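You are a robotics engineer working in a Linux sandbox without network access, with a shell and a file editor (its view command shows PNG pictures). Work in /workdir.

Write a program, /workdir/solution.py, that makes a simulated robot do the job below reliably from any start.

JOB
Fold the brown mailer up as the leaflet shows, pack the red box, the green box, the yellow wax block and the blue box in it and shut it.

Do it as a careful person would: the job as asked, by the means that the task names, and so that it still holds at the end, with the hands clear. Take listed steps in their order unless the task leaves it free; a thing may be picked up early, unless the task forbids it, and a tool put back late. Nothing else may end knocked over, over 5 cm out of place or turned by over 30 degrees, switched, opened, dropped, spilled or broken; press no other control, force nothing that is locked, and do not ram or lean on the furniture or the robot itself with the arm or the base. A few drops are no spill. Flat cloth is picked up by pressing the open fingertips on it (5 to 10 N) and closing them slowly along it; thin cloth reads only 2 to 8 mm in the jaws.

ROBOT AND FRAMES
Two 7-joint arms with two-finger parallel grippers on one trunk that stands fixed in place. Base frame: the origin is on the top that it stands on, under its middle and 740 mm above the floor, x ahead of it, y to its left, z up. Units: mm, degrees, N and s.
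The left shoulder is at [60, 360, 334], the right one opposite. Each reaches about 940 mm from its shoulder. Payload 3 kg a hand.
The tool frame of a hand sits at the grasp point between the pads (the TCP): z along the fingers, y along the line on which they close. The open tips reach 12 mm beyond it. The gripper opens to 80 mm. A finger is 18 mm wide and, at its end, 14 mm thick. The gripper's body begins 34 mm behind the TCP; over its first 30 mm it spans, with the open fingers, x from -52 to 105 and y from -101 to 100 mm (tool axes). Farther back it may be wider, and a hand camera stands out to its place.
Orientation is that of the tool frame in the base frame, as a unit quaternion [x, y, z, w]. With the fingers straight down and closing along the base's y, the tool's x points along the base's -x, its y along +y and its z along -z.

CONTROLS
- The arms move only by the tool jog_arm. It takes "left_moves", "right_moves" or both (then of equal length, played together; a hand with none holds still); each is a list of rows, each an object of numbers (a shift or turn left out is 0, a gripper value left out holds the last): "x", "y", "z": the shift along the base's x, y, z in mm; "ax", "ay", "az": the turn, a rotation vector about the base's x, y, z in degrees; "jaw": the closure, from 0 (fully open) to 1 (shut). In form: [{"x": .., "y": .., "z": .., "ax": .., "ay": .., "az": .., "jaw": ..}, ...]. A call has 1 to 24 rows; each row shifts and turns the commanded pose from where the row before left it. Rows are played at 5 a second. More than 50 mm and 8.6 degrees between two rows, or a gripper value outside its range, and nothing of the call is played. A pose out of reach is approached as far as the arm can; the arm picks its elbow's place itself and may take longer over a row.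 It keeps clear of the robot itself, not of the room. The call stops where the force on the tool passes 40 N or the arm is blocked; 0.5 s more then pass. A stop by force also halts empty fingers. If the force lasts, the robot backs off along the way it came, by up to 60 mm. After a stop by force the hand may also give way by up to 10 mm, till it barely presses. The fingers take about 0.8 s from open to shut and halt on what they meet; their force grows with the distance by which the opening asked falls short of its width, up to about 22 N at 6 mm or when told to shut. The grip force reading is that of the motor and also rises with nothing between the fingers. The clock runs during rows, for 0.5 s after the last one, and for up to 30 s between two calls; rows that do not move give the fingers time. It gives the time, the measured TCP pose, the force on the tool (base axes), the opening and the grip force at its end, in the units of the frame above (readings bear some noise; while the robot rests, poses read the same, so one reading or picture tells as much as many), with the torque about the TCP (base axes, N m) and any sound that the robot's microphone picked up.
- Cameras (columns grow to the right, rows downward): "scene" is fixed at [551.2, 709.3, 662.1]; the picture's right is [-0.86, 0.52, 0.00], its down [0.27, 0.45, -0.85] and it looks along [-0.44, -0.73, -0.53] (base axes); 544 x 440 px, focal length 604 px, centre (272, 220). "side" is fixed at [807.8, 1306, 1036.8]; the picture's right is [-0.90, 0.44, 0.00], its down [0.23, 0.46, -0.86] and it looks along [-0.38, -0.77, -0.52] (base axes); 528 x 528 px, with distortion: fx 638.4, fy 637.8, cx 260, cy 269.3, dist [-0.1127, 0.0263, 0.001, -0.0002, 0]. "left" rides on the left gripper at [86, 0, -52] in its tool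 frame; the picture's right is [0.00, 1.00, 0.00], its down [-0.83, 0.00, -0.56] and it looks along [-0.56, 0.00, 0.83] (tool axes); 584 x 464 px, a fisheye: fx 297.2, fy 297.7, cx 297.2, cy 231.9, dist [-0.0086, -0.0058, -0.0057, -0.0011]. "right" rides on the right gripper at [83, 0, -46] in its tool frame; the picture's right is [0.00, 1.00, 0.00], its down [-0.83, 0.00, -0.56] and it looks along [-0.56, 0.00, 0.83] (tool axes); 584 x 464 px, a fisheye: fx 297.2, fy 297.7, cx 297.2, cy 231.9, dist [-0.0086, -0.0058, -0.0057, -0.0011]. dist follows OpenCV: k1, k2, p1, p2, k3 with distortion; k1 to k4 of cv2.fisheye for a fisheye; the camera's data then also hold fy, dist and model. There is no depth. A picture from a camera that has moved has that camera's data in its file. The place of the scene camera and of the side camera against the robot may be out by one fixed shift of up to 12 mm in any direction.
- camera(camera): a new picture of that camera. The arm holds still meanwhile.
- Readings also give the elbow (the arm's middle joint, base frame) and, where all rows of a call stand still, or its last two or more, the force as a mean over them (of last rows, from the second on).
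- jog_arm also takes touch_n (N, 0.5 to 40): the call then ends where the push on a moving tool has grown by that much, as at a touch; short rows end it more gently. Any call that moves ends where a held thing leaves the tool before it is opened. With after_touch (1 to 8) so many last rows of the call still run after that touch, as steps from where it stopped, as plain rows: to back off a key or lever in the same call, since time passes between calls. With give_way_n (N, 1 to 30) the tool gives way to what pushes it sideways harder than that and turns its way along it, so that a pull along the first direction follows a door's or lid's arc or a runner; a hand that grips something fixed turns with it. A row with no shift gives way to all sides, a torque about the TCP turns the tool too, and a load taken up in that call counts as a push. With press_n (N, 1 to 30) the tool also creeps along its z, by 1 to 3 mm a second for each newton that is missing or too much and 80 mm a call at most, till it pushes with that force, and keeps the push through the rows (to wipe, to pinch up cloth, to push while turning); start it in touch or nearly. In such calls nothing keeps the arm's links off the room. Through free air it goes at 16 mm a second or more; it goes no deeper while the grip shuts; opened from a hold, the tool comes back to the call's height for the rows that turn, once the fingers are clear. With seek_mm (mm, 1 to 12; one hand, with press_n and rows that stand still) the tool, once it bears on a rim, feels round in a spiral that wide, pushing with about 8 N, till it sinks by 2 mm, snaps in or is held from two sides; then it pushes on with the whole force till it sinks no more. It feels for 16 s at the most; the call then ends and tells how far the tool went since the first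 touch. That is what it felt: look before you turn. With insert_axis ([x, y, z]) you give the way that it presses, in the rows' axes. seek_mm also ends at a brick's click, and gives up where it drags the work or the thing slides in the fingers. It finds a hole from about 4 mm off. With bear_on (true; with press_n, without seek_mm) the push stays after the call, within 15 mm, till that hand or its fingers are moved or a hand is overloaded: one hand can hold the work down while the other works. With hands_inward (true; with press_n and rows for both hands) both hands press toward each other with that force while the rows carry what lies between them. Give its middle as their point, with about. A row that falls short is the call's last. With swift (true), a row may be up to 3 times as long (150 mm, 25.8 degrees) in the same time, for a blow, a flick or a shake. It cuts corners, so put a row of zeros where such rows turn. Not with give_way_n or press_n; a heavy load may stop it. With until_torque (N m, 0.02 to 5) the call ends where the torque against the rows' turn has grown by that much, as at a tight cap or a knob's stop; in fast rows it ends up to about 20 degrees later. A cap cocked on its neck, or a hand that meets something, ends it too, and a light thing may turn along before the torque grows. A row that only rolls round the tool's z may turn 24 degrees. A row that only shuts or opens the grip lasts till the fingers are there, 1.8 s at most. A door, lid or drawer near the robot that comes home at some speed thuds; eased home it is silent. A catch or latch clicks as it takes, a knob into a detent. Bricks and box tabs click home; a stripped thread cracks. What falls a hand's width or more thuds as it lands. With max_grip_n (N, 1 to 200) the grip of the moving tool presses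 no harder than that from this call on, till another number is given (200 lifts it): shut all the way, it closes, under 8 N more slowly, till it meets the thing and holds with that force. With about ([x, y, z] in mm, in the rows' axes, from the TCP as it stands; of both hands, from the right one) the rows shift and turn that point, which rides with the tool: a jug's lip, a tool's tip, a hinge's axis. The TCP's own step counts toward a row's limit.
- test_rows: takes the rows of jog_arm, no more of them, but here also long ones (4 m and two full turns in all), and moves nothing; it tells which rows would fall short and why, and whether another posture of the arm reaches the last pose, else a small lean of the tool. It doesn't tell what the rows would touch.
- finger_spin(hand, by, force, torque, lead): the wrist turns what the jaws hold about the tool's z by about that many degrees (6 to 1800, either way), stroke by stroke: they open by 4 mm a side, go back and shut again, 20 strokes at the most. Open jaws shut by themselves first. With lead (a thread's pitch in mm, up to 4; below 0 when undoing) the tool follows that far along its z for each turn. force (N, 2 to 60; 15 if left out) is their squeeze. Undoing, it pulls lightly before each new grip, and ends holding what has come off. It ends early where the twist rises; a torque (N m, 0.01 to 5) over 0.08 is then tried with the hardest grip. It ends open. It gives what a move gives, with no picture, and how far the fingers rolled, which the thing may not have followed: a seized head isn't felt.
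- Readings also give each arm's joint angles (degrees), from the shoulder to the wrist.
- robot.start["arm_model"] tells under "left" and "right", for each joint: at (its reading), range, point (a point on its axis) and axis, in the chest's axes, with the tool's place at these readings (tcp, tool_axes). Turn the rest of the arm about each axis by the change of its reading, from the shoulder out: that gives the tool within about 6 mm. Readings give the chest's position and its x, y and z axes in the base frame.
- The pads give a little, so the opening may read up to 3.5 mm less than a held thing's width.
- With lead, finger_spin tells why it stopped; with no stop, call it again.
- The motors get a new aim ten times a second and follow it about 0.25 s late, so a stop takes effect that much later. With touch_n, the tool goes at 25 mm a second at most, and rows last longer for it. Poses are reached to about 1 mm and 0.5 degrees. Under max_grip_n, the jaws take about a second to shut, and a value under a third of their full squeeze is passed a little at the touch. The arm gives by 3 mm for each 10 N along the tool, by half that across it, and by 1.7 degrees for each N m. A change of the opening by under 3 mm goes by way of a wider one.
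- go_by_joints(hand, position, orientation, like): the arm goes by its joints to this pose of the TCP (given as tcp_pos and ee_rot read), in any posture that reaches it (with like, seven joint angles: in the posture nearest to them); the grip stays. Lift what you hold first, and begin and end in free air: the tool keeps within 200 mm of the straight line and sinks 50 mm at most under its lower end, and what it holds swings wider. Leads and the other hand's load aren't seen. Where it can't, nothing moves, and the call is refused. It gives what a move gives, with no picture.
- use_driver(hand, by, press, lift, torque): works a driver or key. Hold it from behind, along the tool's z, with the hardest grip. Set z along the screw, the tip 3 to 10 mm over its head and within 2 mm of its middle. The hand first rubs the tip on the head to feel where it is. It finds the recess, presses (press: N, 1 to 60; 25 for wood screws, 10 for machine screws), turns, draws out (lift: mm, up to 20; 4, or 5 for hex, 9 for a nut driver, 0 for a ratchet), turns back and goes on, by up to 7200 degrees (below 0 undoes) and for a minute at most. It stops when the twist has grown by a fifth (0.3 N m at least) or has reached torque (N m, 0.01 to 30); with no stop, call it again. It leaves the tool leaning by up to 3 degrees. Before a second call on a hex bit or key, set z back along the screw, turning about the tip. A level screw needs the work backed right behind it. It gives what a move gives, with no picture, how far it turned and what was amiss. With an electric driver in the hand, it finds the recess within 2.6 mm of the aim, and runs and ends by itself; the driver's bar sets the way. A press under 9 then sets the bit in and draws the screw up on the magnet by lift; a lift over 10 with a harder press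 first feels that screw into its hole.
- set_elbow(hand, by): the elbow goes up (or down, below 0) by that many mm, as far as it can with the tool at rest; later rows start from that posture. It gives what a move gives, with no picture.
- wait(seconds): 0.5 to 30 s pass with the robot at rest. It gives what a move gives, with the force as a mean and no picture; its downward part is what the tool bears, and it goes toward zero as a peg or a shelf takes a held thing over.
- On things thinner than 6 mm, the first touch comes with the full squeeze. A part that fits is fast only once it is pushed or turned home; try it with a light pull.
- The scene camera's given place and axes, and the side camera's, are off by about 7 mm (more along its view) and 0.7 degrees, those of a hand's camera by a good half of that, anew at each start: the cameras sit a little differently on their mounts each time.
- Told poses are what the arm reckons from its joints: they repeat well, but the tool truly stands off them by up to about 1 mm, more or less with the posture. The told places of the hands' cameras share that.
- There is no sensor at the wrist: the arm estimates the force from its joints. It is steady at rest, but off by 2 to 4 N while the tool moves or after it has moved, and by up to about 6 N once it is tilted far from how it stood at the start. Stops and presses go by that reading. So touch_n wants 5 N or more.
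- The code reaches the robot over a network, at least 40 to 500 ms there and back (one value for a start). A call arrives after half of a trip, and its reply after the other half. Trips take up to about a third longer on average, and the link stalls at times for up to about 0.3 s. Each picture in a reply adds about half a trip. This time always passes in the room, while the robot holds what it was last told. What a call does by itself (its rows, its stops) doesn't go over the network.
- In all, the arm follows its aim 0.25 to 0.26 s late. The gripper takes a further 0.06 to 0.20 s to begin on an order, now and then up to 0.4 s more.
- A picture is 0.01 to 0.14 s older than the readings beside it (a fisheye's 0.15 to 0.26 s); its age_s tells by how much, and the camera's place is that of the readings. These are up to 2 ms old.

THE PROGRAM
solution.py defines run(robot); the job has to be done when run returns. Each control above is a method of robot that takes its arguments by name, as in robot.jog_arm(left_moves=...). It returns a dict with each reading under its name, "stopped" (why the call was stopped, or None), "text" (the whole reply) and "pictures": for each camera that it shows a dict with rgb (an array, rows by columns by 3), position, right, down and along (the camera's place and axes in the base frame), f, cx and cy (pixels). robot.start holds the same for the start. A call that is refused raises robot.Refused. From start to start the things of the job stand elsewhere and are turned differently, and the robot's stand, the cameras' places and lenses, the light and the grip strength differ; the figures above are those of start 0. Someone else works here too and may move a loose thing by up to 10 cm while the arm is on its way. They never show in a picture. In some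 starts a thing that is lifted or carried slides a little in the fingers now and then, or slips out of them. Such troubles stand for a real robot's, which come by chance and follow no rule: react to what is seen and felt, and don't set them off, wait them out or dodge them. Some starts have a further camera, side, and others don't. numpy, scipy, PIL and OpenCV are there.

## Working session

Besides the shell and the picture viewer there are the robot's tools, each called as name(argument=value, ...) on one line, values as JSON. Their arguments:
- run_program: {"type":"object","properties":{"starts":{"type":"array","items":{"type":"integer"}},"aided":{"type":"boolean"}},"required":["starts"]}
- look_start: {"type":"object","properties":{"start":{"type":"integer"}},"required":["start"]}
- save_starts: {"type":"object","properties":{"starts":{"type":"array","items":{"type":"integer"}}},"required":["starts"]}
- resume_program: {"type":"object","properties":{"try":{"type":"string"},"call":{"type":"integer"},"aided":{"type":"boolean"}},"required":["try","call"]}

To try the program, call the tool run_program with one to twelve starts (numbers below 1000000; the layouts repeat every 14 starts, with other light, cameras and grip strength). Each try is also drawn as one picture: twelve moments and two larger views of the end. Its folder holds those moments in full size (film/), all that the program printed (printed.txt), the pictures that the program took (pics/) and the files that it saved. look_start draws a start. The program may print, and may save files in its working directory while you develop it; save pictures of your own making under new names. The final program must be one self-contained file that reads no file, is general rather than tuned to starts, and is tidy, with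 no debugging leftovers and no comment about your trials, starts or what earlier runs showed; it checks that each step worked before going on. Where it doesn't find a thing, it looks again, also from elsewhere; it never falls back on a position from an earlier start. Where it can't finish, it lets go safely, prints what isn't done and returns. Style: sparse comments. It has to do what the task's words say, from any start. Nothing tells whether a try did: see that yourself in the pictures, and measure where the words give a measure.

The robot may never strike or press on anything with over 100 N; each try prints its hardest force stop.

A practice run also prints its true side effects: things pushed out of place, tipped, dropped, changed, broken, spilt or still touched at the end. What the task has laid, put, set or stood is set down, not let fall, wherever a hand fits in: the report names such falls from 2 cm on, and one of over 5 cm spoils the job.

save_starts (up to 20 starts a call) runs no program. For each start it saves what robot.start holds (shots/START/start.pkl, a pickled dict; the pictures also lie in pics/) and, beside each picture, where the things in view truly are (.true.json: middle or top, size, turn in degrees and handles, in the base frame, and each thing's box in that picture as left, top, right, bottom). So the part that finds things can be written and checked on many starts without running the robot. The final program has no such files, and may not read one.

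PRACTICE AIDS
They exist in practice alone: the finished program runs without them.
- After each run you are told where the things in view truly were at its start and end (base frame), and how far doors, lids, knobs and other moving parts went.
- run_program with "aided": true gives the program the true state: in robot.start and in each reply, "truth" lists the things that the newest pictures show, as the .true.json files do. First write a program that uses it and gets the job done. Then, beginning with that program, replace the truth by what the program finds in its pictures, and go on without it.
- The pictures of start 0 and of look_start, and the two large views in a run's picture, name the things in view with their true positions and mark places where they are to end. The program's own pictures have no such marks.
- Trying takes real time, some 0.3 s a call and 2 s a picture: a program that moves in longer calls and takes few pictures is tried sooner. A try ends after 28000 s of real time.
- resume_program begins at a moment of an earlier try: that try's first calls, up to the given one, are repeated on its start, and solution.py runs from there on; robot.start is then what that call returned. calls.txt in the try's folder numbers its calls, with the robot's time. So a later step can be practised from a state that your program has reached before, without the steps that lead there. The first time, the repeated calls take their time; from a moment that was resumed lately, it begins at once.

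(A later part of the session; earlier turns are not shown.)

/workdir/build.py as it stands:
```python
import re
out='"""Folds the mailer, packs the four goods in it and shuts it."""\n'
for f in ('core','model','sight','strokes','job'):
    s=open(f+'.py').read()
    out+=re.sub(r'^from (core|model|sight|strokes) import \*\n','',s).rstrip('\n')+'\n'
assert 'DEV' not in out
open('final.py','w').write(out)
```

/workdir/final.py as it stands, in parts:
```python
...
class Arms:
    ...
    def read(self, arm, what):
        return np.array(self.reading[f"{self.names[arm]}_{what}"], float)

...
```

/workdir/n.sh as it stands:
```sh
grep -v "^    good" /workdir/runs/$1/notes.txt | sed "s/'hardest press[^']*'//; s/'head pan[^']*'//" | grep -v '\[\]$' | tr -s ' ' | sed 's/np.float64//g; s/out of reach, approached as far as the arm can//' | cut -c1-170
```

```bash
cd /workdir && cat model.py sight.py
```

```text
from core import *


# ---------------------------------------------------------------- the mailer

# The blank in its own frame: u across, v toward the lid, z up; sides are +1 and -1.
# Each panel has its parent, a point on its crease, the way it points and its outline.
CARD = 3.0
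HALF_U, HALF_V = 102.5, 63.5
GOODS = {"red box": (105, 36, 20), "green box": (66, 34, 20), "yellow wax block": (60, 35, 18), "blue box": (52, 30, 18)}
BOARD = (300, 150, 12)
FEET = np.array([b for c in TRUNK[:3] for b in beads(*c)]
                + [(60, -360, z, r) for z, r in ((10, 95), (50, 93), (90, 93), (130, 92), (170, 84), (230, 75))])


def symmetric(half):
    return half + [(-u, v) for u, v in half[::-1]]


PANELS = {
    "floor": (None, (0, 0), (0, 1), symmetric([(102.5, -63.5), (102.5, 63.5)])),
    "front": ("floor", (0, -63.5), (0, -1), symmetric([(99.5, -126), (99.5, -63.5)])),
    "back": ("floor", (0, 63.5), (0, 1), symmetric([(99.5, 63.5), (99.5, 126.5)])),
    "lid": ("back", (0, 126.5), (0, 1), symmetric([(92, 126.5), (92, 250)])),
    "tuck": ("lid", (0, 250), (0, 1), symmetric([(87, 250), (87, 287), (81, 301), (67, 307)]))}
for s in (1, -1):
    for name, parent, u0, outline in [
            ("front ear", "front", 99.5, [(99.5, -124), (134, -122), (159.5, -109), (159.5, -67), (99.5, -67)]),
            ("back ear", "back", 99.5, [(99.5, 67), (159.5, 67), (159.5, 109), (134, 122), (99.5, 124)]),
            ("outer", "floor", 102.5, [(102.5, -64.5), (166, -64.5), (166, 64.5), (102.5, 64.5)]),
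            ("rim", ("outer", s), 166, [(166, -61), (173, -61), (173, 61), (166, 61)]),
            ("inner", ("rim", s), 173, [(173, -61), (234.5, -58), (234.5, 58), (173, 61)]),
            ("wing", "lid", 92, [(92, 128), (104, 131), (118, 139), (129, 152), (140, 172), (146, 190),
                                 (146, 224), (92, 242)])]:
        PANELS[name, s] = (parent, (s * u0, 0), (s, 0), [(s * u, v) for u, v in outline[::s]])


class Mailer:
    def __init__(self, x, y, yaw, angles=()):
        self.place = vec(x, y, yaw)
        self.angles = {**dict.fromkeys(PANELS, 0.0), **dict(angles)}

    def at(self, *p):
        return vec(*self.place[:2], 0) + turn(2, self.place[2]) @ vec(*p)

    def local(self, p):
        return (p - vec(*self.place[:2], 0)) @ turn(2, self.place[2])

    def path(self, path):
        return [(self.at(*p), turn(2, self.place[2]) @ R, g) for p, R, g in path]

    def frames(self):
        """For each panel, the turn and shift that take the flat blank's points to it."""
        out = {None: (turn(2, self.place[2]), vec(*self.place[:2], CARD / 2))}
        for name, (parent, crease, (du, dv), _) in PANELS.items():
            R, t = out[parent]
            fold = turn(0, dv * self.angles[name]) if dv else turn(1, -du * self.angles[name])
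            c = vec(*crease, 0)
            out[name] = R @ fold, t + R @ (c - fold @ c)
        return {name: out[name] for name in PANELS}

    def point(self, panel, u, v):
        R, t = self.frames()[panel]
        return t + R @ vec(u, v, 0)

    def cloud(self, names=PANELS):
        frames = self.frames()
        return np.concatenate([GRIDS[n] @ frames[n][0].T + frames[n][1] for n in names])

    def put(self, place):
        return Mailer(*place, self.angles)

    def bent(self, angles):
        return Mailer(*self.place, {**self.angles, **angles})

    def slope(self):
        return self.angles["back"] + self.angles["lid"]

    def chord(self):
        """The slope of the line from the back wall's foot to the end of the tuck flap."""
        _, v, z = self.local(self.point("tuck", 0, 307))
        return np.degrees(np.arctan2(z - CARD / 2, v - HALF_V))

    def room(self, play=0):
        """How far the card is from what it may not touch; flat card slides under the robot's feet."""
        points = self.cloud()
        standing = points[points[:, 2] > 6]
        room = min(Bench.room(points).min(), Bench.edge - 25 - points[:, 0].mean())
        if len(standing):
            room = min(room, gap_between(standing, np.full(len(standing), 5), FEET[:, :3], FEET[:, 3] + play * (FEET[:, 1] < 0)))
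        return room

    def way(self, goal, handle):
        """Places that lead to the goal, shifted to where the card and the hand have room; a high handle needs more."""
        steps = int(max(abs(goal[2] - self.place[2]) / 10, np.linalg.norm(goal[:2] - self.place[:2]) / 35)) + 1
        line, shifts = np.linspace(self.place, goal, steps + 1), np.mgrid[-72:73:12, -48:49:12, 0:1].reshape(3, -1).T
        jumps = ((shifts[:, None] - shifts) ** 2).sum(-1) / 40
        still = len(shifts) // 2
        totals = [1e9 * (np.arange(len(shifts)) != still)]
        for place in line[1:-1]:
            wanting = [(16 - box.room(handle[2] / 20), (185 - box.at(*handle)[0]) / 3, 278 - np.linalg.norm(box.at(*handle) - SHOULDER))
                       for box in map(self.put, place + shifts)]
            totals.append((totals[-1] + jumps).min(1) + (np.maximum(wanting, 0) ** 2).sum(1) + jumps[still] / 20)
        chosen = [still]
        for total in totals[:0:-1]:
            chosen.append((total + jumps[chosen[-1]]).argmin())
        return list(line[1:] + shifts[chosen[::-1]])


def grid(outline, step=8.0):
    ring = np.array(outline, np.float32)
    us, vs = (np.linspace(a, b, int((b - a) / step) + 2) for a, b in zip(ring.min(0), ring.max(0)))
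    return np.array([(u, v, 0) for u in us for v in vs
                     if cv2.pointPolygonTest(ring, (float(u), float(v)), True) > -1])


GRIDS = {name: grid(panel[3]) for name, panel in PANELS.items()}
from model import *


# ---------------------------------------------------------------- seeing

WAYS = 12
MOUNT_ERRORS = [2.5, 2.5, 6, 0.4, 0.4, 0.4, 0.07, 0.07, 0.07, 0.07, 0.35, 0.15]
SAGS = {"front": 12, "back": 18, "lid": 9, "tuck": 15, ("wing", 1): 15, ("wing", -1): 15}


def blurred(image, by):
    if by > 3:
        return cv2.pyrUp(blurred(cv2.pyrDown(image), np.sqrt(by ** 2 - 2) / 2), dstsize=image.shape[::-1])
    return cv2.GaussianBlur(image, (0, 0), by)


class View:
    """A hand camera's picture, with its edges by direction and the parts of it that the robot hides."""

    def __init__(self, picture, mount, balls):
        self.picture, self.mount, self.rgb = picture, mount, picture["rgb"]
        self.size = vec(*self.rgb.shape[1::-1])
        self.focal, self.centre = vec(picture["f"], picture.get("fy", picture["f"])), vec(picture["cx"], picture["cy"])
        self.angles = np.linspace(0, 1.25, 200)
        if picture.get("model") == "fisheye":
            self.radii = self.angles * np.polyval([*picture["dist"][::-1], 1], self.angles ** 2)
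        else:
            self.radii = np.tan(self.angles)
        self.mounted()
        self.find_edges()
        columns, rows = np.meshgrid(*(np.arange(2, n + 2, 4) for n in self.size))
        c, r = balls[0] - self.eye, balls[1] + 5
        c, r = (a[np.linalg.norm(c, axis=1) > r + 25] for a in (c, r))
        rays = self.rays(np.stack([columns, rows], -1))
        along = rays.astype(np.float32) @ c.T.astype(np.float32)
        hit = along > np.sqrt((c ** 2).sum(1) - r ** 2)
        self.depth = np.where(hit, along - r / 2, 1e4).min(-1) * (rays @ self.axes[:, 2] > cos(58))
        self.depth[[0, -1]] = self.depth[:, [0, -1]] = 0

    def mounted(self):
        """Applies the mount's errors: a shift and a turn in the camera's own axes, and the offsets of six joints."""
        axes = np.array([self.picture[k] for k in ("right", "down", "along")]).T
        (shift, swing, offsets), (origins, hinges) = np.split(self.mount, (3, 6)), self.picture["joints"]
        self.eye = self.picture["position"] + axes @ shift + np.radians(offsets) @ np.cross(hinges, self.picture["position"] - origins)
        self.axes = Rot.from_rotvec(axes @ swing + offsets @ hinges, degrees=True).as_matrix() @ axes

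    def find_edges(self):
        shade = np.log(cv2.GaussianBlur(self.rgb.astype(np.float32), (0, 0), 0.7) + 25)
        gx, gy = (cv2.Sobel(shade, -1, *d, scale=1 / 8) for d in ((1, 0), (0, 1)))
        slopes = []
        for a in np.arange(WAYS) * 180 / WAYS:
            x, y = np.meshgrid(np.arange(-5, 6), np.arange(-5, 6))
            line = np.exp(-((x * cos(a) + y * sin(a)) / 0.6) ** 2 - ((y * cos(a) - x * sin(a)) / 3.5) ** 2)
            slope = cv2.filter2D(gx * float(cos(a)) + gy * float(sin(a)), -1, line / line.sum())
            slopes.append(np.sqrt((slope ** 2).mean(-1)))
        self.slopes = np.array(slopes)
        sure = self.slopes ** 2 / (self.slopes ** 2 + 0.022 ** 2) * (self.slopes / (self.slopes.max(0) + 1e-6)) ** 3
        self.evidence = np.array([[(blurred(s, blur) - blurred(s, 2 * blur + 4)) * (0.8 + blur / 2) for s in sure]
                                  for blur in (1, 2, 4, 8)], np.float16)

    def project(self, points):
        p = (points - self.eye) @ self.axes
        r = np.hypot(p[..., 0], p[..., 1]) + 1e-9
        scale = np.interp(np.arctan2(r, p[..., 2]), self.angles, self.radii, right=9) / r
        return self.centre + self.focal * p[..., :2] * scale[..., None]

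    def rays(self, pixels):
        p = (pixels - self.centre) / self.focal
        angle = np.interp(np.linalg.norm(p, axis=-1), self.radii, self.angles)[..., None]
        return np.concatenate([unit(p) * np.sin(angle), np.cos(angle)], -1) @ self.axes.T

    def cells(self, pixels):
        column, row = np.moveaxis(np.clip(pixels + 0.5, 0, self.size - 1).astype(int), -1, 0)
        return row, column

    def shows(self, points):
        row, column = self.cells(self.project(points))
        return np.linalg.norm(points - self.eye, axis=-1) < self.depth[row // 4, column // 4]

    def lines(self, points, tangents):
        """Pixels, normals, direction classes and weights of short pieces of edge."""
        pixels = self.project(points)
        along = self.project(points + tangents) - pixels
        normals = unit(along[..., ::-1] * (1, -1))
        way = np.round(np.arctan2(normals[..., 1], normals[..., 0]) * WAYS / np.pi).astype(int) % WAYS
        return pixels, normals, way, np.minimum(np.linalg.norm(along, axis=-1), 1) * self.shows(points)

    def scale(self, points):
        return self.focal[0] / np.linalg.norm(points - self.eye, axis=-1)

    def match(self, points, tangents, slack):
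        """For each piece of edge, how well the picture bears it out within so many mm, and its weight."""
        pixels, _, way, weight = self.lines(points, tangents)
        level = np.digitize(slack * self.scale(points), (1.4, 2.8, 5.6))
        return self.evidence[(level, way, *self.cells(pixels))], weight

    def snap(self, points, tangents, slack):
        """The nearest strong edge across each piece: its pixel, normal and weight."""
        pixels, normals, way, weight = self.lines(points, tangents)
        scale = np.minimum(self.scale(points), 3)
        span = slack * np.maximum(scale, 1)[:, None]
        offsets = np.arange(-2 * span.max() - 1, 2 * span.max() + 1.1, 0.5)
        x, y = np.moveaxis(pixels[:, None] + offsets[:, None] * normals[:, None], -1, 0)
        y = np.clip(y, 2, self.size[1] - 3) + way[:, None] * self.size[1]
        slope = cv2.remap(self.slopes.reshape(-1, self.rgb.shape[1]), x.astype(np.float32), y.astype(np.float32), cv2.INTER_CUBIC)
        left, middle, right = slope[:, :-2], slope[:, 1:-1], slope[:, 2:]
        merit = ((middle > left) & (middle >= right)) * middle ** 2 / (middle ** 2 + 0.025 ** 2)
        merit = merit * np.exp(-0.5 * (offsets[1:-1] / span) ** 2)
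        best = np.arange(len(points)), merit.argmax(1)
        offset = offsets[1:-1][best[1]] + 0.25 * (right - left)[best] / np.maximum((2 * middle - left - right)[best], 1e-4)
        return pixels + np.clip(offset, offsets[0], offsets[-1])[:, None] * normals, normals, weight * merit[best] / (0.8 + 0.2 * scale ** 2)

    @cached_property
    def colours(self):
        """Masks by colour, judged against the bench's wood."""
        r, g, b = np.moveaxis(np.log(cv2.GaussianBlur(self.rgb.astype(np.float32), (0, 0), 1) + 6), -1, 0)
        bench = np.mgrid[-60:300:8, -420:280:8, 0:1].reshape(3, -1).T
        wood = self.cells(self.project(bench[self.shows(bench)]))
        red, yellow, bright = (c - (np.median(c[wood]) if len(wood[0]) > 50 else np.median(c)) for c in (r - g, g - b, g))
        return {"red": (red > 0.22) & (yellow < 0.1), "green": (red < -0.27) & (yellow > -0.36),
                "blue": (yellow < -0.47) & (red > -0.9), "yellow": (yellow > 0.27) & (np.abs(red) < 0.2),
                "white": (yellow < -0.17) & (np.abs(red + 0.12) < 0.15) & (bright > 0.1)}

    def coloured(self, colour, points):
        return self.colours[colour][self.cells(self.project(points))] & self.shows(points)


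PANEL_MAP = np.full((460, 500), -1, np.int32)
for k, panel in enumerate(PANELS.values()):
    cv2.fillPoly(PANEL_MAP, [np.round(np.add(panel[3], (250, 140))).astype(np.int32)], k)


def panel_at(points):
    u, v = np.moveaxis(np.clip(points[..., :2] + (250.5, 140.5), 0, (499, 459)).astype(int), -1, 0)
    return PANEL_MAP[v, u]


def blank_edges():
    """Short pieces of the blank's cuts, creases and slots: panel, hinged panel, point, tangent and the cut's normal."""
    rings, pieces = [np.array(panel[3], np.float32) for panel in PANELS.values()], []
    for k, (name, ring) in enumerate(zip(PANELS, rings)):
        for a, b in zip(ring, np.roll(ring, -1, 0)):
            n, t = max(1, round(np.linalg.norm(b - a) / 9)), unit(b - a)
            out = vec(t[1], -t[0])
            for p in a + np.outer((np.arange(n) + 0.5) / n, b - a):
                beside = [j for j, other in enumerate(rings) if cv2.pointPolygonTest(other, tuple(p + 0.7 * out), False) > 0]
                if beside:
                    pieces += [(k, max(k, *beside), *(p - inset * out), w, *t, 0, 0, 0, 0)
                               for inset, w in ((0, -CARD / 2), (2, CARD / 2)) if w < 0 or name[0] != "rim"]
                elif name != "front" or abs(p[0]) > 12:
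                    pieces += [(k, 0, *p, w, *t, 0, *out, 0) for w in (CARD / 2, -CARD / 2)]
    pieces += [(0, 0, s * u, e * v, CARD / 2, 0, 1, 0, 0, 0, 0)
               for s in (1, -1) for e in (1, -1) for u in (94.5, 99) for v in (24, 30, 37, 43)]
    pieces = np.array(pieces)
    return *pieces[:, :2].T.astype(int), pieces[:, 2:5], pieces[:, 5:8], pieces[:, 8:]


EDGE_PANEL, EDGE_HINGE, EDGE_POINT, EDGE_TANGENT, EDGE_CUT = blank_edges()


def edges(box, eye=None, panels=PANELS):
    """The mailer's pieces of edge as points and tangents, and how well each should show from the eye."""
    R, t = map(np.array, zip(*box.frames().values()))
    points, tangents = (np.einsum("nij,nj->ni", R[EDGE_PANEL], a) for a in (EDGE_POINT, EDGE_TANGENT))
    points += t[EDGE_PANEL]
    if eye is None:
        return points, tangents, None
    eyes, ends = (eye - t)[:, None] @ R, (points - t[:, None]) @ R
    sight = unit(eyes[EDGE_PANEL, 0] - EDGE_POINT)
    facing = (sight[:, 2] * EDGE_POINT[:, 2] > 0) | ((sight * EDGE_CUT).sum(1) > 0.3)
    f = eyes[..., 2] / (eyes[..., 2] - ends[..., 2] + 1e-9)
    each = np.arange(len(R))[:, None]
    hidden = ((panel_at(eyes + f[..., None] * (ends - eyes)) == each) & (each != EDGE_PANEL) & (f > 0) & (f < 1)).any(0)
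    sharp = np.clip(np.abs([90, *list(box.angles.values())[1:]]) / 30, 0.25, 1)
    return points, tangents, sharp[EDGE_HINGE] * (facing & ~hidden & np.array([name in panels for name in PANELS])[EDGE_PANEL])


def matches(box, views, slack, panels=PANELS):
    found = []
    for view in views:
        points, tangents, due = edges(box, view.eye, panels)
        match, weight = view.match(points[due > 0], tangents[due > 0], slack)
        found.append((match, weight * due[due > 0]))
    return np.concatenate(found, 1)


def score(box, views, slack):
    match, weight = matches(box, views, slack)
    return (match - 0.1) @ weight


def support(box, views, panels=PANELS):
    """How much of these panels' edges should show, and the share of that which does."""
    match, weight = matches(box, views, 1, panels)
    return weight.sum(), (match > 0.1) @ weight / (weight.sum() + 1e-6)


def sag(box, name):
    """How far the panel may have bent unnoticed."""
    return SAGS.get(name, 3) if box.cloud([name])[:, 2].max() > 5 else 0


def refine(box, views, doubts=(), slacks=(3, 2, 1.5, 1, 1), mounts=()):
    """Draws the mailer's place and bends, and the given camera mounts, onto the pictures' edges."""
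    names = list(PANELS)[1:]
    start = np.r_[box.place, [box.angles[name] for name in names], np.zeros(np.size(mounts))]
    spread = np.r_[20, 20, 8, [3 if name in doubts else 0.05 + sag(box, name) / 12 for name in names],
                   MOUNT_ERRORS * len(mounts)]
    x = np.concatenate([start[:3 + len(names)], *mounts])

    def built(x):
        for mount, values in zip(mounts, x[3 + len(names):].reshape(-1, len(MOUNT_ERRORS))):
            mount[:] = values
        for view in views if mounts else ():
            view.mounted()
        return Mailer(*x[:3], zip(names, x[3:]))

    def misses(x):
        points = edges(built(x))[0]
        return np.concatenate([((view.project(points[seen]) - pixels) * normals).sum(1) * np.sqrt(due * weight) / 2
                               for view, seen, due, pixels, normals, weight in marks] + [(x - start) / spread])

    for slack in slacks:
        marks = []
        for view in views:
            points, tangents, due = edges(built(x), view.eye)
            seen = (due > 0) & view.shows(points)
            if seen.any():
                marks.append((view, seen, due[seen], *view.snap(points[seen], tangents[seen], slack)))
        miss = misses(x)
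        J = np.array([misses(x + step) - miss for step in 0.01 * np.eye(len(x))]).T / 0.01
        x = x - np.linalg.solve(J.T @ J, J.T @ miss)
    return built(x)


def search(box, views, reach, swing, panels):
    """The likeliest places of these panels within so many mm and degrees of where they are."""
    shifts = np.mgrid[-reach:reach + 1:7.0, -reach:reach + 1:7.0, 0:1].reshape(3, -1).T
    found = []
    for a in np.arange(-swing, swing + 1, 3.0):
        total = 0
        for view in views:
            points, tangents, due = edges(box.put(box.place + (0, 0, a)), view.eye, panels)
            seen = np.flatnonzero(due > 0.5)[::3 + swing // 90]
            match, weight = view.match(points[seen] + shifts[:, None], tangents[seen], 4)
            total = total + ((match - 0.03) * weight).sum(1)
        for _ in range(2):
            found.append((total.max(), box.place + shifts[total.argmax()] + (0, 0, a)))
            total[np.abs(shifts - shifts[total.argmax()]).max(1) < 15] = -99
    return [box.put(place) for _, place in sorted(found, key=lambda option: -option[0])[:2 + reach // 40]]


def recognise(guess, views, doubts=(), reach=42, swing=12, least=0.58, unmoved=1):
    """The mailer as the pictures show it, or None; the doubted panels may be bent any way.

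    At least that share of its edges has to show, or the share `unmoved` if it lies where it was guessed.
    """
    def merit(box, slack=1):
        off = [(box.angles[name] - guess.angles[name]) / (7 if name in doubts else 2.5) for name in PANELS]
        return score(box, views, slack) - np.log1p(np.square(off + [np.linalg.norm((box.place - guess.place) / (4, 4, 2))])).sum()

    def rebent(box):
        for name in (name for name in PANELS if name in doubts or sag(guess, name) > 3):
            now, child = box.angles[name], {"back": "lid", "lid": "tuck"}.get(name)
            steps = np.arange(-SAGS.get(name, 0), SAGS.get(name, 0) + 1, 3)
            bends = np.arange(0 if PANELS[name][0] == "floor" else -18, 106, 3) if name in doubts else now + steps
            options = [box] + [box.bent({name: bend}) for bend in bends]
            options += [box.bent({name: now + by, child: box.angles[child] - k * by}).put((*box.at(0, ahead * by, 0)[:2], box.place[2]))
                        for by in steps for k, ahead in ((1, 0), (1.6, 0), (1, 2.15 if name == "lid" else 1.1)) if child]
            box = max(options, key=partial(merit, slack=2))
        return refine(box, views, doubts)

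    def steady(name):
        return name is None or name not in (*doubts, "lid") and steady(PANELS[name][0])

    options = [guess] + search(guess, views, reach, swing, PANELS)
    if reach > 100 and any(guess.angles.values()):
        options += search(guess, views, reach, swing, list(filter(steady, PANELS)))
    options = sorted((refine(option, views, doubts) for option in options), key=merit, reverse=True)
    box = options[0]
    while options:
        box = max(box, rebent(options[0]), key=merit)
        due, share = support(box, views)
        options = [option for option in options if np.abs(option.place - options[0].place).max() > 4 and share < 0.7]
    if (np.abs(box.place - guess.place) < (5, 5, 2)).all():
        least = min(least, unmoved)
    return box if due > 40 and share > least else None


class Block:
    """A box that lies level."""

    def __init__(self, size, middle, yaw):
        self.size, self.middle, self.yaw = vec(*size), vec(*middle), yaw

    def outline(self, eye):
        """Points and tangents of the edges that face the eye, points on its top, and points just beside it."""
        R, half, axes = turn(2, self.yaw), self.size / 2, np.eye(3)
        eye, pieces, beside = (eye - self.middle) @ R, [], []
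        for i, j, k in ((0, 1, 2), (1, 0, 2), (2, 0, 1)):
            for a, b in itertools.product((1, -1), repeat=2):
                line = np.outer(np.arange(4 - half[i], half[i] - 2, 6), axes[i]) + half * (a * axes[j] + b * axes[k])
                facing = int(a * eye[j] > half[j]) + int(b * eye[k] > half[k])
                pieces += [(*p, *axes[i]) for p in line if facing]
                beside += [p + 7 * a * axes[j] for p in line if facing == 1 and k == 2]
        top = [half * (x, y, 1) for x in np.linspace(-0.9, 0.9, 9) for y in (-0.85, -0.3, 0.3, 0.85)]
        points, top, beside = (self.middle + np.array(a)[:, :3] @ R.T for a in (pieces, top, beside))
        return points, np.array(pieces)[:, 3:] @ R.T, top, beside

    def fit(self, view, colour, shifts=np.zeros((1, 3)), slack=0.7):
        """How well the picture's edges and colours bear it out at each of the shifts."""
        points, tangents, top, beside = self.outline(view.eye)
        match, weight = view.match(points + shifts[:, None], tangents, slack)
        merit = (match * weight).sum(1) / (weight.sum(1) + 0.15 * len(points))
        if colour:
            merit += (view.coloured(colour, top + shifts[:, None]).mean(1)
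                      - 2 * view.coloured(colour, beside + shifts[:, None]).mean(1)) / 2
        return merit

    def refined(self, view):
        x = start = np.r_[self.middle, self.yaw]
        for span in (3, 2, 1.5, 1, 1):
            points, tangents = Block(self.size, x[:3], x[3]).outline(view.eye)[:2]
            pixels, normals, weight = view.snap(points, tangents, span)
            moves = [0, *np.eye(3), np.radians(np.cross(UP, points - x[:3]))]
            miss, *J = (((view.project(points + move) - pixels) * normals).sum(1) * np.sqrt(weight) / 2 for move in moves)
            prior = 1 / vec(20, 20, 0.3, 10)
            J, miss = np.r_[(J - miss).T, np.diag(prior)], np.r_[miss, prior * (x - start)]
            x = x - np.linalg.solve(J.T @ J, J.T @ miss)
        return Block(self.size, x[:3], x[3])


def best_block(view, guesses, reach, colour=None):
    """The block that fits best within reach of the guesses, turned any way, and how well it fits."""
    shifts, found = np.mgrid[-reach:reach:4.0, -reach:reach:4.0, 0:1].reshape(3, -1).T, []
    for (size, middle), yaw in itertools.product(guesses, range(0, 180, 6)):
        merit = Block(size, middle, yaw).fit(view, colour, shifts, 2)
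        found.append((merit.max(), Block(size, middle + shifts[merit.argmax()], yaw)))
    blocks = [block.refined(view) for _, block in sorted(found, key=lambda option: -option[0])[:6]]
    return max(((block.fit(view, colour)[0] + (block.middle - block.size / 2)[2] / 400, block) for block in blocks), key=lambda option: option[0])


def find_good(view, name):
    """The thing of that name, lying flat or on its long side on the board or the bench, if it shows."""
    colour, (length, width, height), found = name.split()[0], GOODS[name], [(0.4, None)]
    mask = view.colours[colour] & (cv2.resize(view.depth, view.rgb.shape[1::-1], interpolation=cv2.INTER_NEAREST) > 1e3)
    mask = cv2.morphologyEx(mask.astype(np.uint8), cv2.MORPH_CLOSE, np.ones((5, 5)))
    for contour in cv2.findContours(cv2.morphologyEx(mask, cv2.MORPH_OPEN, np.ones((3, 3))), cv2.RETR_EXTERNAL, cv2.CHAIN_APPROX_SIMPLE)[0]:
        rays = view.rays(cv2.convexHull(contour)[:, 0].astype(float))
        if rays[:, 2].max() > -0.35:
            continue
        ring = view.eye + rays * (20 - view.eye[2]) / rays[:, 2:]
        (x, y), sides, _ = cv2.minAreaRect(ring[:, :2].astype(np.float32))
        if 0.15 < np.prod(sides) / (length * width) < 3 and abs(y) < 340 and -80 < x < min(Bench.edge, 400):
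            guesses = [(size, vec(x, y, z + size[2] / 2)) for size in ((length, width, height), (length, height, width))
                       for z in (CARD / 2, BOARD[2])]
            found.append(best_block(view, guesses, 20, colour))
    return max(found, key=lambda option: option[0])


def survey_leaflet(views):
    """Finds the foot of the leaflet, if that stands ahead."""
    points = np.moveaxis(np.mgrid[250:520:2, -450:300:2, 0:1][..., 0], 0, -1)
    white = np.any([view.coloured("white", points) for view in views], 0).astype(np.uint8)
    Bench.edge = 700.0
    for contour in cv2.findContours(cv2.morphologyEx(white, cv2.MORPH_CLOSE, np.ones((5, 45))), cv2.RETR_EXTERNAL, cv2.CHAIN_APPROX_SIMPLE)[0]:
        ring = points[tuple(cv2.approxPolyDP(cv2.convexHull(contour), 3, True)[:, 0, ::-1].T)]
        for a, b in zip(ring, np.roll(ring, -1, 0)):
            x, y, _ = (a + b) / 2
            if x > 350 and 300 < abs(b[1] - a[1]) < 560 and np.cross(b - a, ring.mean(0) - a)[2] * (b[1] - a[1]) < 0:
                Bench.leaflet = x, y, np.degrees(np.arctan((a[0] - b[0]) / (b[1] - a[1])))
                return True
    return False


def survey_edge(views):
    """Finds the bench's edge ahead, in pictures taken from over the bench."""
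    points = np.moveaxis(np.mgrid[260:380:1.0, -450:60:6, 0:1][..., 0], 0, -1)
    merit = sum(np.multiply(*view.match(points, vec(0, 1, 0), 1)).sum(1) for view in views)
    if merit.max() < 60:
        raise Failed("neither the leaflet nor the bench's edge is seen ahead")
    Bench.edge = points[merit.argmax(), 0, 0]


def survey_board(view, goods):
    """Finds the edge of the board under the goods."""
    middles = [block.middle for block in goods.values() if block]
    if middles:
        merit, board = best_block(view, [(BOARD, vec(*np.median(middles, 0)[:2], BOARD[2] / 2))], 60)
        if merit > 0.2 and abs(wrap(board.yaw, 180)) < 30:
            yaw = wrap(board.yaw, 180)
            (x, y, _), slope = board.middle + turn(2, yaw) @ (board.size * FLIP / 2), np.tan(np.radians(yaw))
            Bench.board = y - slope * x, slope, x + 8
```

```bash
cd /workdir && ./n.sh 081_start44 | grep -v "^ [NF] " | sed -n '/packing the blue/,$p' | cut -c1-170; ls runs/081_start44; cat runs/081_start44/printed.txt | tail -5
```

```text
== packing the blue box 434
 saw 0.9 (array([-0.2, 0.6, -0.1]), (-0.4))
 ! 442 go_by_joints ['heard: thud', 'stopped (right hand): the held thing left the tool']
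WITHDRAW the right arm stopped (right hand): the held thing left the tool; the commanded pose is now the measured one
#462 t860 find_mailer [241. -46. -86.] 
 saw 0.77 (array([-1.7, 1.1, -0. ]), (-2.0))
 saw 0.96 (array([-1.5, -1.7, -0.1]), (0.5))
#481 t906 approach/pack [241. -46. -86.] 
 saw [-0.6 0.6 0.1] 0.64
 saw 0.83 (array([-0.3, 0.2, -1.5]), (-0.1))
== bending the wings 489
#498 t930 approach/bend_wings [241. -46. -86.] 
 saw [-1.3 0. 0.2] tuck=5 0.76
#504 t936 approach/bend_wings [241. -46. -86.] 
 saw [-1.1 0.1 0.1] tuck=5 0.76
#508 t951 held [240. -45. -86.] wing+=100
#512 t963 held [240. -46. -86.] wing+=52 wing-=100
#518 t969 wings/bend_wings [239. -45. -86.] wing-=52
== bending the tuck flap 518
#526 t981 approach/bend_tuck [239. -45. -86.] 
#530 t994 held [239. -45. -86.] lid=-6 tuck=57
#535 t998 bend_tuck [239. -45. -86.] lid=-3 tuck=28
#542 t1006 approach/bend_tuck [239. -45. -86.] 
#546 t1020 held [239. -45. -86.] tuck=103
#551 t1025 bend_tuck [239. -45. -86.] tuck=60
== leading the wings in 551
#558 t1035 approach/squeeze_wings/bend_lid [239. -45. -86.] 
#564 t1044 approach/squeeze_wings/bend_lid [239. -45. -86.] 
#568 t1060 held [237. -27. -86.] lid=-5 wing+=97 wing-=156
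#573 t1064 wings/squeeze_wings/bend_lid [241. -28. -86.] lid=-3 tuck=58 wing+=59 wing-=92
#578 t1068 approach/squeeze_wings/bend_lid [241. -28. -86.] 
#583 t1072 approach/squeeze_wings/bend_lid [241. -28. -86.] 
#587 t1087 held [237. -20. -87.] lid=-5 wing+=137 wing-=155
#592 t1092 wings/squeeze_wings/bend_lid [238. -17. -87.] wing+=80 wing-=93
#602 t1130 pinch/steer/bring [238. -17. -87.] 
#609 t1139 unpinch/steer/bring/turn_round [238. -45. -86.] 
 saw [0. 0.5 0.1] 0.67
#619 t1157 approach/squeeze_wings/bend_lid [238. -45. -86.] lid=-3
#625 t1167 approach/squeeze_wings/bend_lid [238. -45. -86.] 
#629 t1182 held [232. -42. -87.] lid=-8 wing+=143 wing-=150
#634 t1186 wings/squeeze_wings/bend_lid [232. -41. -87.] lid=-4 wing+=83 wing-=93
#643 t1202 approach/bend_lid [232. -41. -87.] 
#648 t1224 held [232. -41. -87.] back=87 lid=54 tuck=60 wing+=88
#653 t1228 bend_lid [231. -41. -87.] lid=30 wing+=84
== shutting the lid 653
#661 t1240 approach/shut [231. -41. -87.] 
#668 t1250 approach/shut [231. -41. -87.] 
#673 t1263 held [232. -40. -87.] lid=62 tuck=106
#677 t1278 held [224. -40. -86.] back=91 lid=91 tuck=89
#683 t1282 shut [224. -40. -86.] 
 saw [-0.2 -0.6 -0.4] tuck=-13 0.86
WITHDRAW None
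calls.txt
film
film.png
log.pkl
notes.txt
pics
printed.txt
solution.py
While packing the blue box, the right arm stopped (right hand): the held thing left the tool; the commanded pose is now the measured one; trying again.
The mailer is folded, packed and shut.
```

```bash
cd /workdir && python3 build.py && cp final.py solution.py && python3 -c "
import ast;ast.parse(open('solution.py').read());import solution;print('ok')" && python3 -m pyflakes solution.py 2>&1 | head; cat ma.sh; timeout 400 ./ma.sh 5 4 2>&1 | tail -8; wc -l solution.py
```

```text
ok
python3.13: No module named pyflakes
export OMP_NUM_THREADS=1; mkdir -p mk
echo ${@:-0 1 2 3 4 5 6 7 8 9 10 11 12 13} | tr ' ' '\n' | xargs -P2 -I{} sh -c 'python3 mock.py {} > mk/{}.txt 2>&1'
for L in ${@:-0 1 2 3 4 5 6 7 8 9 10 11 12 13}; do echo "--L$L"; python3 - <<EE
import re
o='';k=0
for l in open('mk/$L.txt'):
    if l.startswith('=='): k+=1
    elif l.startswith('  station'): o+=f' {k}:'+','.join(re.findall(r'-?\d+',l.split(']')[0]))+'/'+l.split(']')[1].split()[0]
    elif 'took' not in l: o+=f'\n  {k} '+' '.join(l.split())[:150]+'\n'
print(o.replace('\n\n','\n').rstrip())
EE
done
  3 way [([210.0, -120.0, 78.0], 5)]
  3 steered [ 193.3 -109. 72. ]
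 3:214,-132,72/7.7 4:250,-161,94/12.0 6:205,0,102/7.3
  6 way [([205.0, 0.0, 102.0], 1)]
  6 way [([205.0, 0.0, 102.0], 1)]
 7:267,-131,106/11.9 8:260,-108,112/10.0
  8 Stopped: the tabs didn't click. Not done: rolling a side wall in, turning the mailer for packing, packing the red box, packing the green box, packing 
  8 669.9 292
1949 solution.py
```

```bash
cd /workdir && grep -n "click" mock.py; grep -n "Stopped\|folded" mk/*.txt | cut -c1-100
```

```text
11:        d={'stopped':stop,'text':'click'*bool(stop),'t':round(s.t,1)}
mk/0.txt:30:The mailer is folded, packed and shut.
mk/1.txt:39:The mailer is folded, packed and shut.
mk/10.txt:27:The mailer is folded, packed and shut.
mk/11.txt:29:The mailer is folded, packed and shut.
mk/12.txt:45:The mailer is folded, packed and shut.
mk/13.txt:31:The mailer is folded, packed and shut.
mk/2.txt:32:The mailer is folded, packed and shut.
mk/3.txt:31:The mailer is folded, packed and shut.
mk/4.txt:29:Stopped: the tabs didn't click. Not done: rolling a side wall in, turning the mailer for
mk/5.txt:15:Stopped: the tabs didn't click. Not done: rolling a side wall in, turning the mailer for
mk/6.txt:28:The mailer is folded, packed and shut.
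mk/7.txt:27:The mailer is folded, packed and shut.
mk/8.txt:27:The mailer is folded, packed and shut.
mk/9.txt:32:The mailer is folded, packed and shut.
```

```bash
cd /workdir && sed -i "s/'text':'click'\*bool(stop)/'text':'click'/" mock.py && timeout 400 ./ma.sh 5 4 >/dev/null 2>&1; grep -n "Stopped\|folded" mk/4.txt mk/5.txt | cut -c1-100; cmp final.py solution.py
```

```text
mk/4.txt:44:The mailer is folded, packed and shut.
mk/5.txt:28:The mailer is folded, packed and shut.
```

run_program(starts=[200,201,202,203])

```text
start 200: the program ran to its end; ended at 1680 s after 669 calls; force stops 1, the hardest at 40 N; side effects: none; picture: runs/085_start200/film.png
truly, at the start (base frame, mm): brown mailer middle [50.0, 169.0, 2.0], turned -84.0 degrees; red box middle [141.0, -206.0, 22.0], turned -87.0 degrees; brown mailer inside top [54.0, 170.0, 3.0], turned -84.0 degrees; green box middle [209.0, -203.0, 22.0], turned -87.0 degrees; yellow wax block middle [10.0, -212.0, 21.0], turned -87.0 degrees; blue box middle [74.0, -209.0, 21.0], turned -87.0 degrees; mailer leaflet middle [522.0, 81.0, 133.0], turned -79.0 degrees; yellow cloth middle [338.0, -612.0, 13.0], its own corners [[389.0, -664.0, 5.0], [432.0, -559.0, 1.0], [262.0, -519.0, 1.0], [246.0, -716.0, 1.0]], 40% lying open; teal t-shirt middle [426.0, -388.0, 35.0], its own corners (two of the hem, then the upper outer ends) [[431.0, -307.0, 2.0], [449.0, -383.0, 1.0], [328.0, -404.0, 1.0], [499.0, -327.0, 3.0]], the middle of its top edge [374.0, -480.0, 2.0], 17% lying open; red towel middle [125.0, -609.0, 19.0], its own corners [[29.0, -660.0, 18.0], [54.0, -528.0, 3.0], [64.0, -531.0, 18.0], [149.0, -681.0, 41.0]], 29% lying open; brown mailer right lid wing middle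 [252.0, 75.0, 2.0], turned to 0.0 degrees (shut 90.0, open 0.0); brown mailer tuck flap middle [329.0, 199.0, 2.0], turned to -0.0 degrees (shut 90.0, open 0.0)
truly, at the end (base frame, mm): brown mailer middle [228.0, 47.0, 2.0], turned -96.0 degrees; red box middle [220.0, -16.0, 13.0], turned -6.0 degrees; brown mailer inside top [232.0, 46.0, 3.0], turned -96.0 degrees; green box middle [227.0, 20.0, 13.0], turned -6.0 degrees; yellow wax block middle [224.0, 56.0, 12.0], turned -6.0 degrees; blue box middle [228.0, 94.0, 12.0], turned -6.0 degrees; brown mailer right wall top middle [217.0, -53.0, 65.0], turned to 78.3 degrees (shut 90.0, open 0.0); brown mailer right back ear middle [252.0, -57.0, 31.0], turned to 89.6 degrees (shut 90.0, open 0.0); brown mailer right lid wing middle [218.0, -45.0, 39.0], turned to 89.1 degrees (shut 90.0, open 0.0); brown mailer lid middle [228.0, 47.0, 62.0], turned to 90.9 degrees (shut 90.0, open 0.0); brown mailer right inner wall middle [218.0, -49.0, 35.0], turned to 100.9 degrees (shut 90.0, open 0.0); brown mailer back wall middle [291.0, 40.0, 33.0], turned to 91.2 degrees (shut 90.0, open 0.0); brown mailer right outer wall middle [217.0, -56.0, 33.0], turned to 89.7 degrees (shut 90.0, open 0.0); brown mailer right front ear middle [180.0, -49.0, 34.0], turned to 89.6 degrees (shut 90.0, open 0.0); brown mailer left wall top middle [238.0, 146.0, 65.0], turned to 79.4 degrees (shut 90.0, open 0.0); brown mailer front wall middle [162.0, 54.0, 33.0], turned to 85.5 degrees (shut 90.0, open 0.0)
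truly, parts that move: brown mailer right lid wing turns from 90 (shut) to 0 (open) degrees: 0 at the start, -1.9 to 148.3 on the way, 89.1 at the end; brown mailer tuck flap turns from 90 (shut) to 0 (open) degrees: -0 at the start, -2.1 to 107.2 on the way, 88.6 at the end; brown mailer lid turns from 90 (shut) to 0 (open) degrees: 0 at the start, -34.5 to 90.9 on the way, 90.9 at the end; brown mailer left lid wing turns from 90 (shut) to 0 (open) degrees: 0 at the start, -1.4 to 147.3 on the way, 86.7 at the end; brown mailer back wall turns from 90 (shut) to 0 (open) degrees: -0 at the start, -0 to 134.4 on the way, 91.2 at the end; brown mailer right back ear turns from 90 (shut) to 0 (open) degrees: 0 at the start, -0.7 to 142 on the way, 89.6 at the end; brown mailer right outer wall turns from 90 (shut) to 0 (open) degrees: 0 at the start, 0 to 90.8 on the way, 89.7 at the end; brown mailer left back ear turns from 90 (shut) to 0 (open) degrees: 0 at the start, -0.7 to 143.6 on the way, 89.5 at the end
The mailer is folded, packed and shut.

start 201: the program ran to its end; ended at 1267 s after 598 calls; force stops 2, the hardest at 45 N; side effects: none; picture: runs/085_start201/film.png
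truly, at the start (base frame, mm): brown mailer middle [155.0, -180.0, 2.0], turned 72.0 degrees; red box middle [79.0, 164.0, 22.0], turned 97.0 degrees; brown mailer inside top [151.0, -179.0, 3.0], turned 72.0 degrees; green box middle [11.0, 155.0, 22.0], turned 97.0 degrees; yellow wax block middle [210.0, 181.0, 21.0], turned 97.0 degrees; blue box middle [145.0, 172.0, 21.0], turned 97.0 degrees; brown mailer right front ear middle [285.0, -88.0, 2.0], turned to -0.0 degrees (shut 90.0, open 0.0); brown mailer front wall middle [245.0, -211.0, 2.0], turned to 0.0 degrees (shut 90.0, open 0.0)
truly, at the end (base frame, mm): brown mailer middle [230.0, -45.0, 2.0], turned -87.0 degrees; red box middle [227.0, 17.0, 13.0], turned 4.0 degrees; brown mailer inside top [234.0, -45.0, 3.0], turned -87.0 degrees; green box middle [231.0, -18.0, 13.0], turned 4.0 degrees; yellow wax block middle [233.0, -56.0, 12.0], turned 3.0 degrees; blue box middle [234.0, -93.0, 12.0], turned 3.0 degrees; brown mailer left wall top middle [224.0, 55.0, 65.0], turned to 79.8 degrees (shut 90.0, open 0.0); brown mailer left back ear middle [259.0, 57.0, 31.0], turned to 89.6 degrees (shut 90.0, open 0.0); brown mailer left lid wing middle [225.0, 47.0, 39.0], turned to 89.1 degrees (shut 90.0, open 0.0); brown mailer back wall middle [293.0, -42.0, 33.0], turned to 91.2 degrees (shut 90.0, open 0.0); brown mailer lid middle [230.0, -45.0, 62.0], turned to 90.9 degrees (shut 90.0, open 0.0); brown mailer left inner wall middle [225.0, 51.0, 35.0], turned to 99.4 degrees (shut 90.0, open 0.0); brown mailer left outer wall middle [224.0, 58.0, 33.0], turned to 89.6 degrees (shut 90.0, open 0.0); brown mailer left front ear middle [187.0, 53.0, 34.0], turned to 89.5 degrees (shut 90.0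, open 0.0); brown mailer right wall top middle [236.0, -145.0, 65.0], turned to 79.9 degrees (shut 90.0, open 0.0); brown mailer front wall middle [164.0, -49.0, 33.0], turned to 85.8 degrees (shut 90.0, open 0.0)
truly, parts that move: brown mailer right front ear turns from 90 (shut) to 0 (open) degrees: -0 at the start, -23 to 143.2 on the way, 89.5 at the end; brown mailer front wall turns from 90 (shut) to 0 (open) degrees: 0 at the start, 0 to 144.6 on the way, 85.8 at the end; brown mailer left front ear turns from 90 (shut) to 0 (open) degrees: -0 at the start, -21.2 to 142.3 on the way, 89.5 at the end; brown mailer right outer wall turns from 90 (shut) to 0 (open) degrees: 0 at the start, -1.8 to 90.4 on the way, 89.6 at the end; brown mailer right wall top turns from 90 (shut) to 0 (open) degrees: 0 at the start, 0 to 98.2 on the way, 79.9 at the end; brown mailer right inner wall turns from 90 (shut) to 0 (open) degrees: 0 at the start, 0 to 113.3 on the way, 99.5 at the end; brown mailer left outer wall turns from 90 (shut) to 0 (open) degrees: 0 at the start, 0 to 90.6 on the way, 89.6 at the end; brown mailer back wall turns from 90 (shut) to 0 (open) degrees: -0 at the start, -0.1 to 136.9 on the way, 91.2 at the end
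While raising a side wall, the outer panel is bent by -0 degrees; trying again.
While packing the green box, the green box isn't in the hand; trying again.
While withdrawing, the right arm fell short.
The mailer is folded, packed and shut.

start 202: the program ran to its end; ended at 1132 s after 520 calls; force stops 1, the hardest at 40 N; side effects: none; picture: runs/085_start202/film.png
truly, at the start (base frame, mm): brown mailer middle [192.0, -155.0, 2.0], turned 100.0 degrees; red box middle [73.0, 173.0, 22.0], turned 96.0 degrees; brown mailer inside top [188.0, -156.0, 3.0], turned 100.0 degrees; green box middle [6.0, 166.0, 22.0], turned 96.0 degrees; yellow wax block middle [204.0, 187.0, 21.0], turned 96.0 degrees; blue box middle [140.0, 181.0, 21.0], turned 96.0 degrees; brown mailer front wall middle [286.0, -139.0, 2.0], turned to 0.0 degrees (shut 90.0, open 0.0); brown mailer right front ear middle [264.0, -13.0, 2.0], turned to -0.0 degrees (shut 90.0, open 0.0); brown mailer left front ear middle [306.0, -266.0, 2.0], turned to -0.0 degrees (shut 90.0, open 0.0)
truly, at the end (base frame, mm): brown mailer middle [229.0, -44.0, 2.0], turned -85.0 degrees; red box middle [223.0, 17.0, 13.0], turned 6.0 degrees; brown mailer inside top [233.0, -44.0, 3.0], turned -85.0 degrees; green box middle [236.0, -18.0, 13.0], turned -174.0 degrees; yellow wax block middle [231.0, -55.0, 12.0], turned 6.0 degrees; blue box middle [234.0, -91.0, 12.0], turned 5.0 degrees; brown mailer left wall top middle [220.0, 56.0, 65.0], turned to 78.1 degrees (shut 90.0, open 0.0); brown mailer left back ear middle [254.0, 59.0, 31.0], turned to 89.6 degrees (shut 90.0, open 0.0); brown mailer lid middle [229.0, -44.0, 63.0], turned to 90.3 degrees (shut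 90.0, open 0.0); brown mailer back wall middle [292.0, -39.0, 33.0], turned to 91.2 degrees (shut 90.0, open 0.0); brown mailer left inner wall middle [220.0, 52.0, 35.0], turned to 101.1 degrees (shut 90.0, open 0.0); brown mailer left outer wall middle [220.0, 59.0, 33.0], turned to 89.7 degrees (shut 90.0, open 0.0); brown mailer left front ear middle [182.0, 52.0, 34.0], turned to 89.6 degrees (shut 90.0, open 0.0); brown mailer right wall top middle [238.0, -144.0, 65.0], turned to 79.3 degrees (shut 90.0, open 0.0); brown mailer tuck flap middle [167.0, -50.0, 33.0], turned to 89.2 degrees (shut 90.0, open 0.0); brown mailer front wall middle [163.0, -50.0, 33.0], turned to 85.7 degrees (shut 90.0, open 0.0)
truly, parts that move: brown mailer front wall turns from 90 (shut) to 0 (open) degrees: 0 at the start, 0 to 144.2 on the way, 85.7 at the end; brown mailer right front ear turns from 90 (shut) to 0 (open) degrees: -0 at the start, -21.9 to 141.1 on the way, 89.5 at the end; brown mailer left front ear turns from 90 (shut) to 0 (open) degrees: -0 at the start, -20.8 to 142 on the way, 89.6 at the end; brown mailer left outer wall turns from 90 (shut) to 0 (open) degrees: 0 at the start, 0 to 90.8 on the way, 89.7 at the end; brown mailer left wall top turns from 90 (shut) to 0 (open) degrees: 0 at the start, -0.1 to 89.3 on the way, 78.1 at the end; brown mailer left inner wall turns from 90 (shut) to 0 (open) degrees: 0 at the start, 0 to 117.4 on the way, 101.1 at the end; brown mailer right outer wall turns from 90 (shut) to 0 (open) degrees: 0 at the start, -0.2 to 90.4 on the way, 89.6 at the end; brown mailer back wall turns from 90 (shut) to 0 (open) degrees: -0 at the start, -0.1 to 137 on the way, 91.2 at the end
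The mailer is folded, packed and shut.

start 203: the program ran to its end; ended at 1230 s after 559 calls; force stops 2, the hardest at 40 N; side effects: none; picture: runs/085_start203/film.png
truly, at the start (base frame, mm): brown mailer middle [155.0, -145.0, 2.0], turned 81.0 degrees; red box middle [67.0, 199.0, 22.0], turned 91.0 degrees; brown mailer inside top [151.0, -144.0, 3.0], turned 81.0 degrees; green box middle [-1.0, 197.0, 22.0], turned 91.0 degrees; yellow wax block middle [199.0, 202.0, 21.0], turned 91.0 degrees; blue box middle [134.0, 200.0, 21.0], turned 91.0 degrees; brown mailer right front ear middle [268.0, -32.0, 2.0], turned to -0.0 degrees (shut 90.0, open 0.0); brown mailer front wall middle [250.0, -159.0, 2.0], turned to 0.0 degrees (shut 90.0, open 0.0)
truly, at the end (base frame, mm): brown mailer middle [232.0, -45.0, 2.0], turned -85.0 degrees; red box middle [229.0, 18.0, 13.0], turned 5.0 degrees; brown mailer inside top [236.0, -44.0, 3.0], turned -85.0 degrees; green box middle [225.0, -19.0, 13.0], turned 5.0 degrees; yellow wax block middle [235.0, -55.0, 12.0], turned 5.0 degrees; blue box middle [234.0, -92.0, 12.0], turned 5.0 degrees; brown mailer left wall top middle [224.0, 55.0, 65.0], turned to 79.6 degrees (shut 90.0, open 0.0); brown mailer left back ear middle [258.0, 58.0, 31.0], turned to 89.6 degrees (shut 90.0, open 0.0); brown mailer left lid wing middle [224.0, 47.0, 39.0], turned to 89.1 degrees (shut 90.0, open 0.0); brown mailer left inner wall middle [224.0, 51.0, 35.0], turned to 99.6 degrees (shut 90.0, open 0.0); brown mailer back wall middle [295.0, -40.0, 33.0], turned to 91.2 degrees (shut 90.0, open 0.0); brown mailer lid middle [232.0, -45.0, 62.0], turned to 90.9 degrees (shut 90.0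, open 0.0); brown mailer left outer wall middle [224.0, 59.0, 33.0], turned to 89.6 degrees (shut 90.0, open 0.0); brown mailer left front ear middle [186.0, 52.0, 34.0], turned to 89.5 degrees (shut 90.0, open 0.0); brown mailer right wall top middle [240.0, -145.0, 65.0], turned to 78.9 degrees (shut 90.0, open 0.0); brown mailer front wall middle [166.0, -50.0, 33.0], turned to 85.7 degrees (shut 90.0, open 0.0)
truly, parts that move: brown mailer right front ear turns from 90 (shut) to 0 (open) degrees: -0 at the start, -22.5 to 142.5 on the way, 89.5 at the end; brown mailer front wall turns from 90 (shut) to 0 (open) degrees: 0 at the start, 0 to 144.4 on the way, 85.7 at the end; brown mailer left front ear turns from 90 (shut) to 0 (open) degrees: -0 at the start, -21.8 to 143.3 on the way, 89.5 at the end; brown mailer left outer wall turns from 90 (shut) to 0 (open) degrees: 0 at the start, 0 to 90.7 on the way, 89.6 at the end; brown mailer right outer wall turns from 90 (shut) to 0 (open) degrees: 0 at the start, -0.1 to 90.4 on the way, 89.6 at the end; brown mailer left wall top turns from 90 (shut) to 0 (open) degrees: 0 at the start, 0 to 98.2 on the way, 79.6 at the end; brown mailer right wall top turns from 90 (shut) to 0 (open) degrees: 0 at the start, 0 to 97.9 on the way, 78.9 at the end; brown mailer back wall turns from 90 (shut) to 0 (open) degrees: -0 at the start, -0.2 to 137.2 on the way, 91.2 at the end
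While packing the red box, the red box isn't in the hand; trying again.
The mailer is folded, packed and shut.
```

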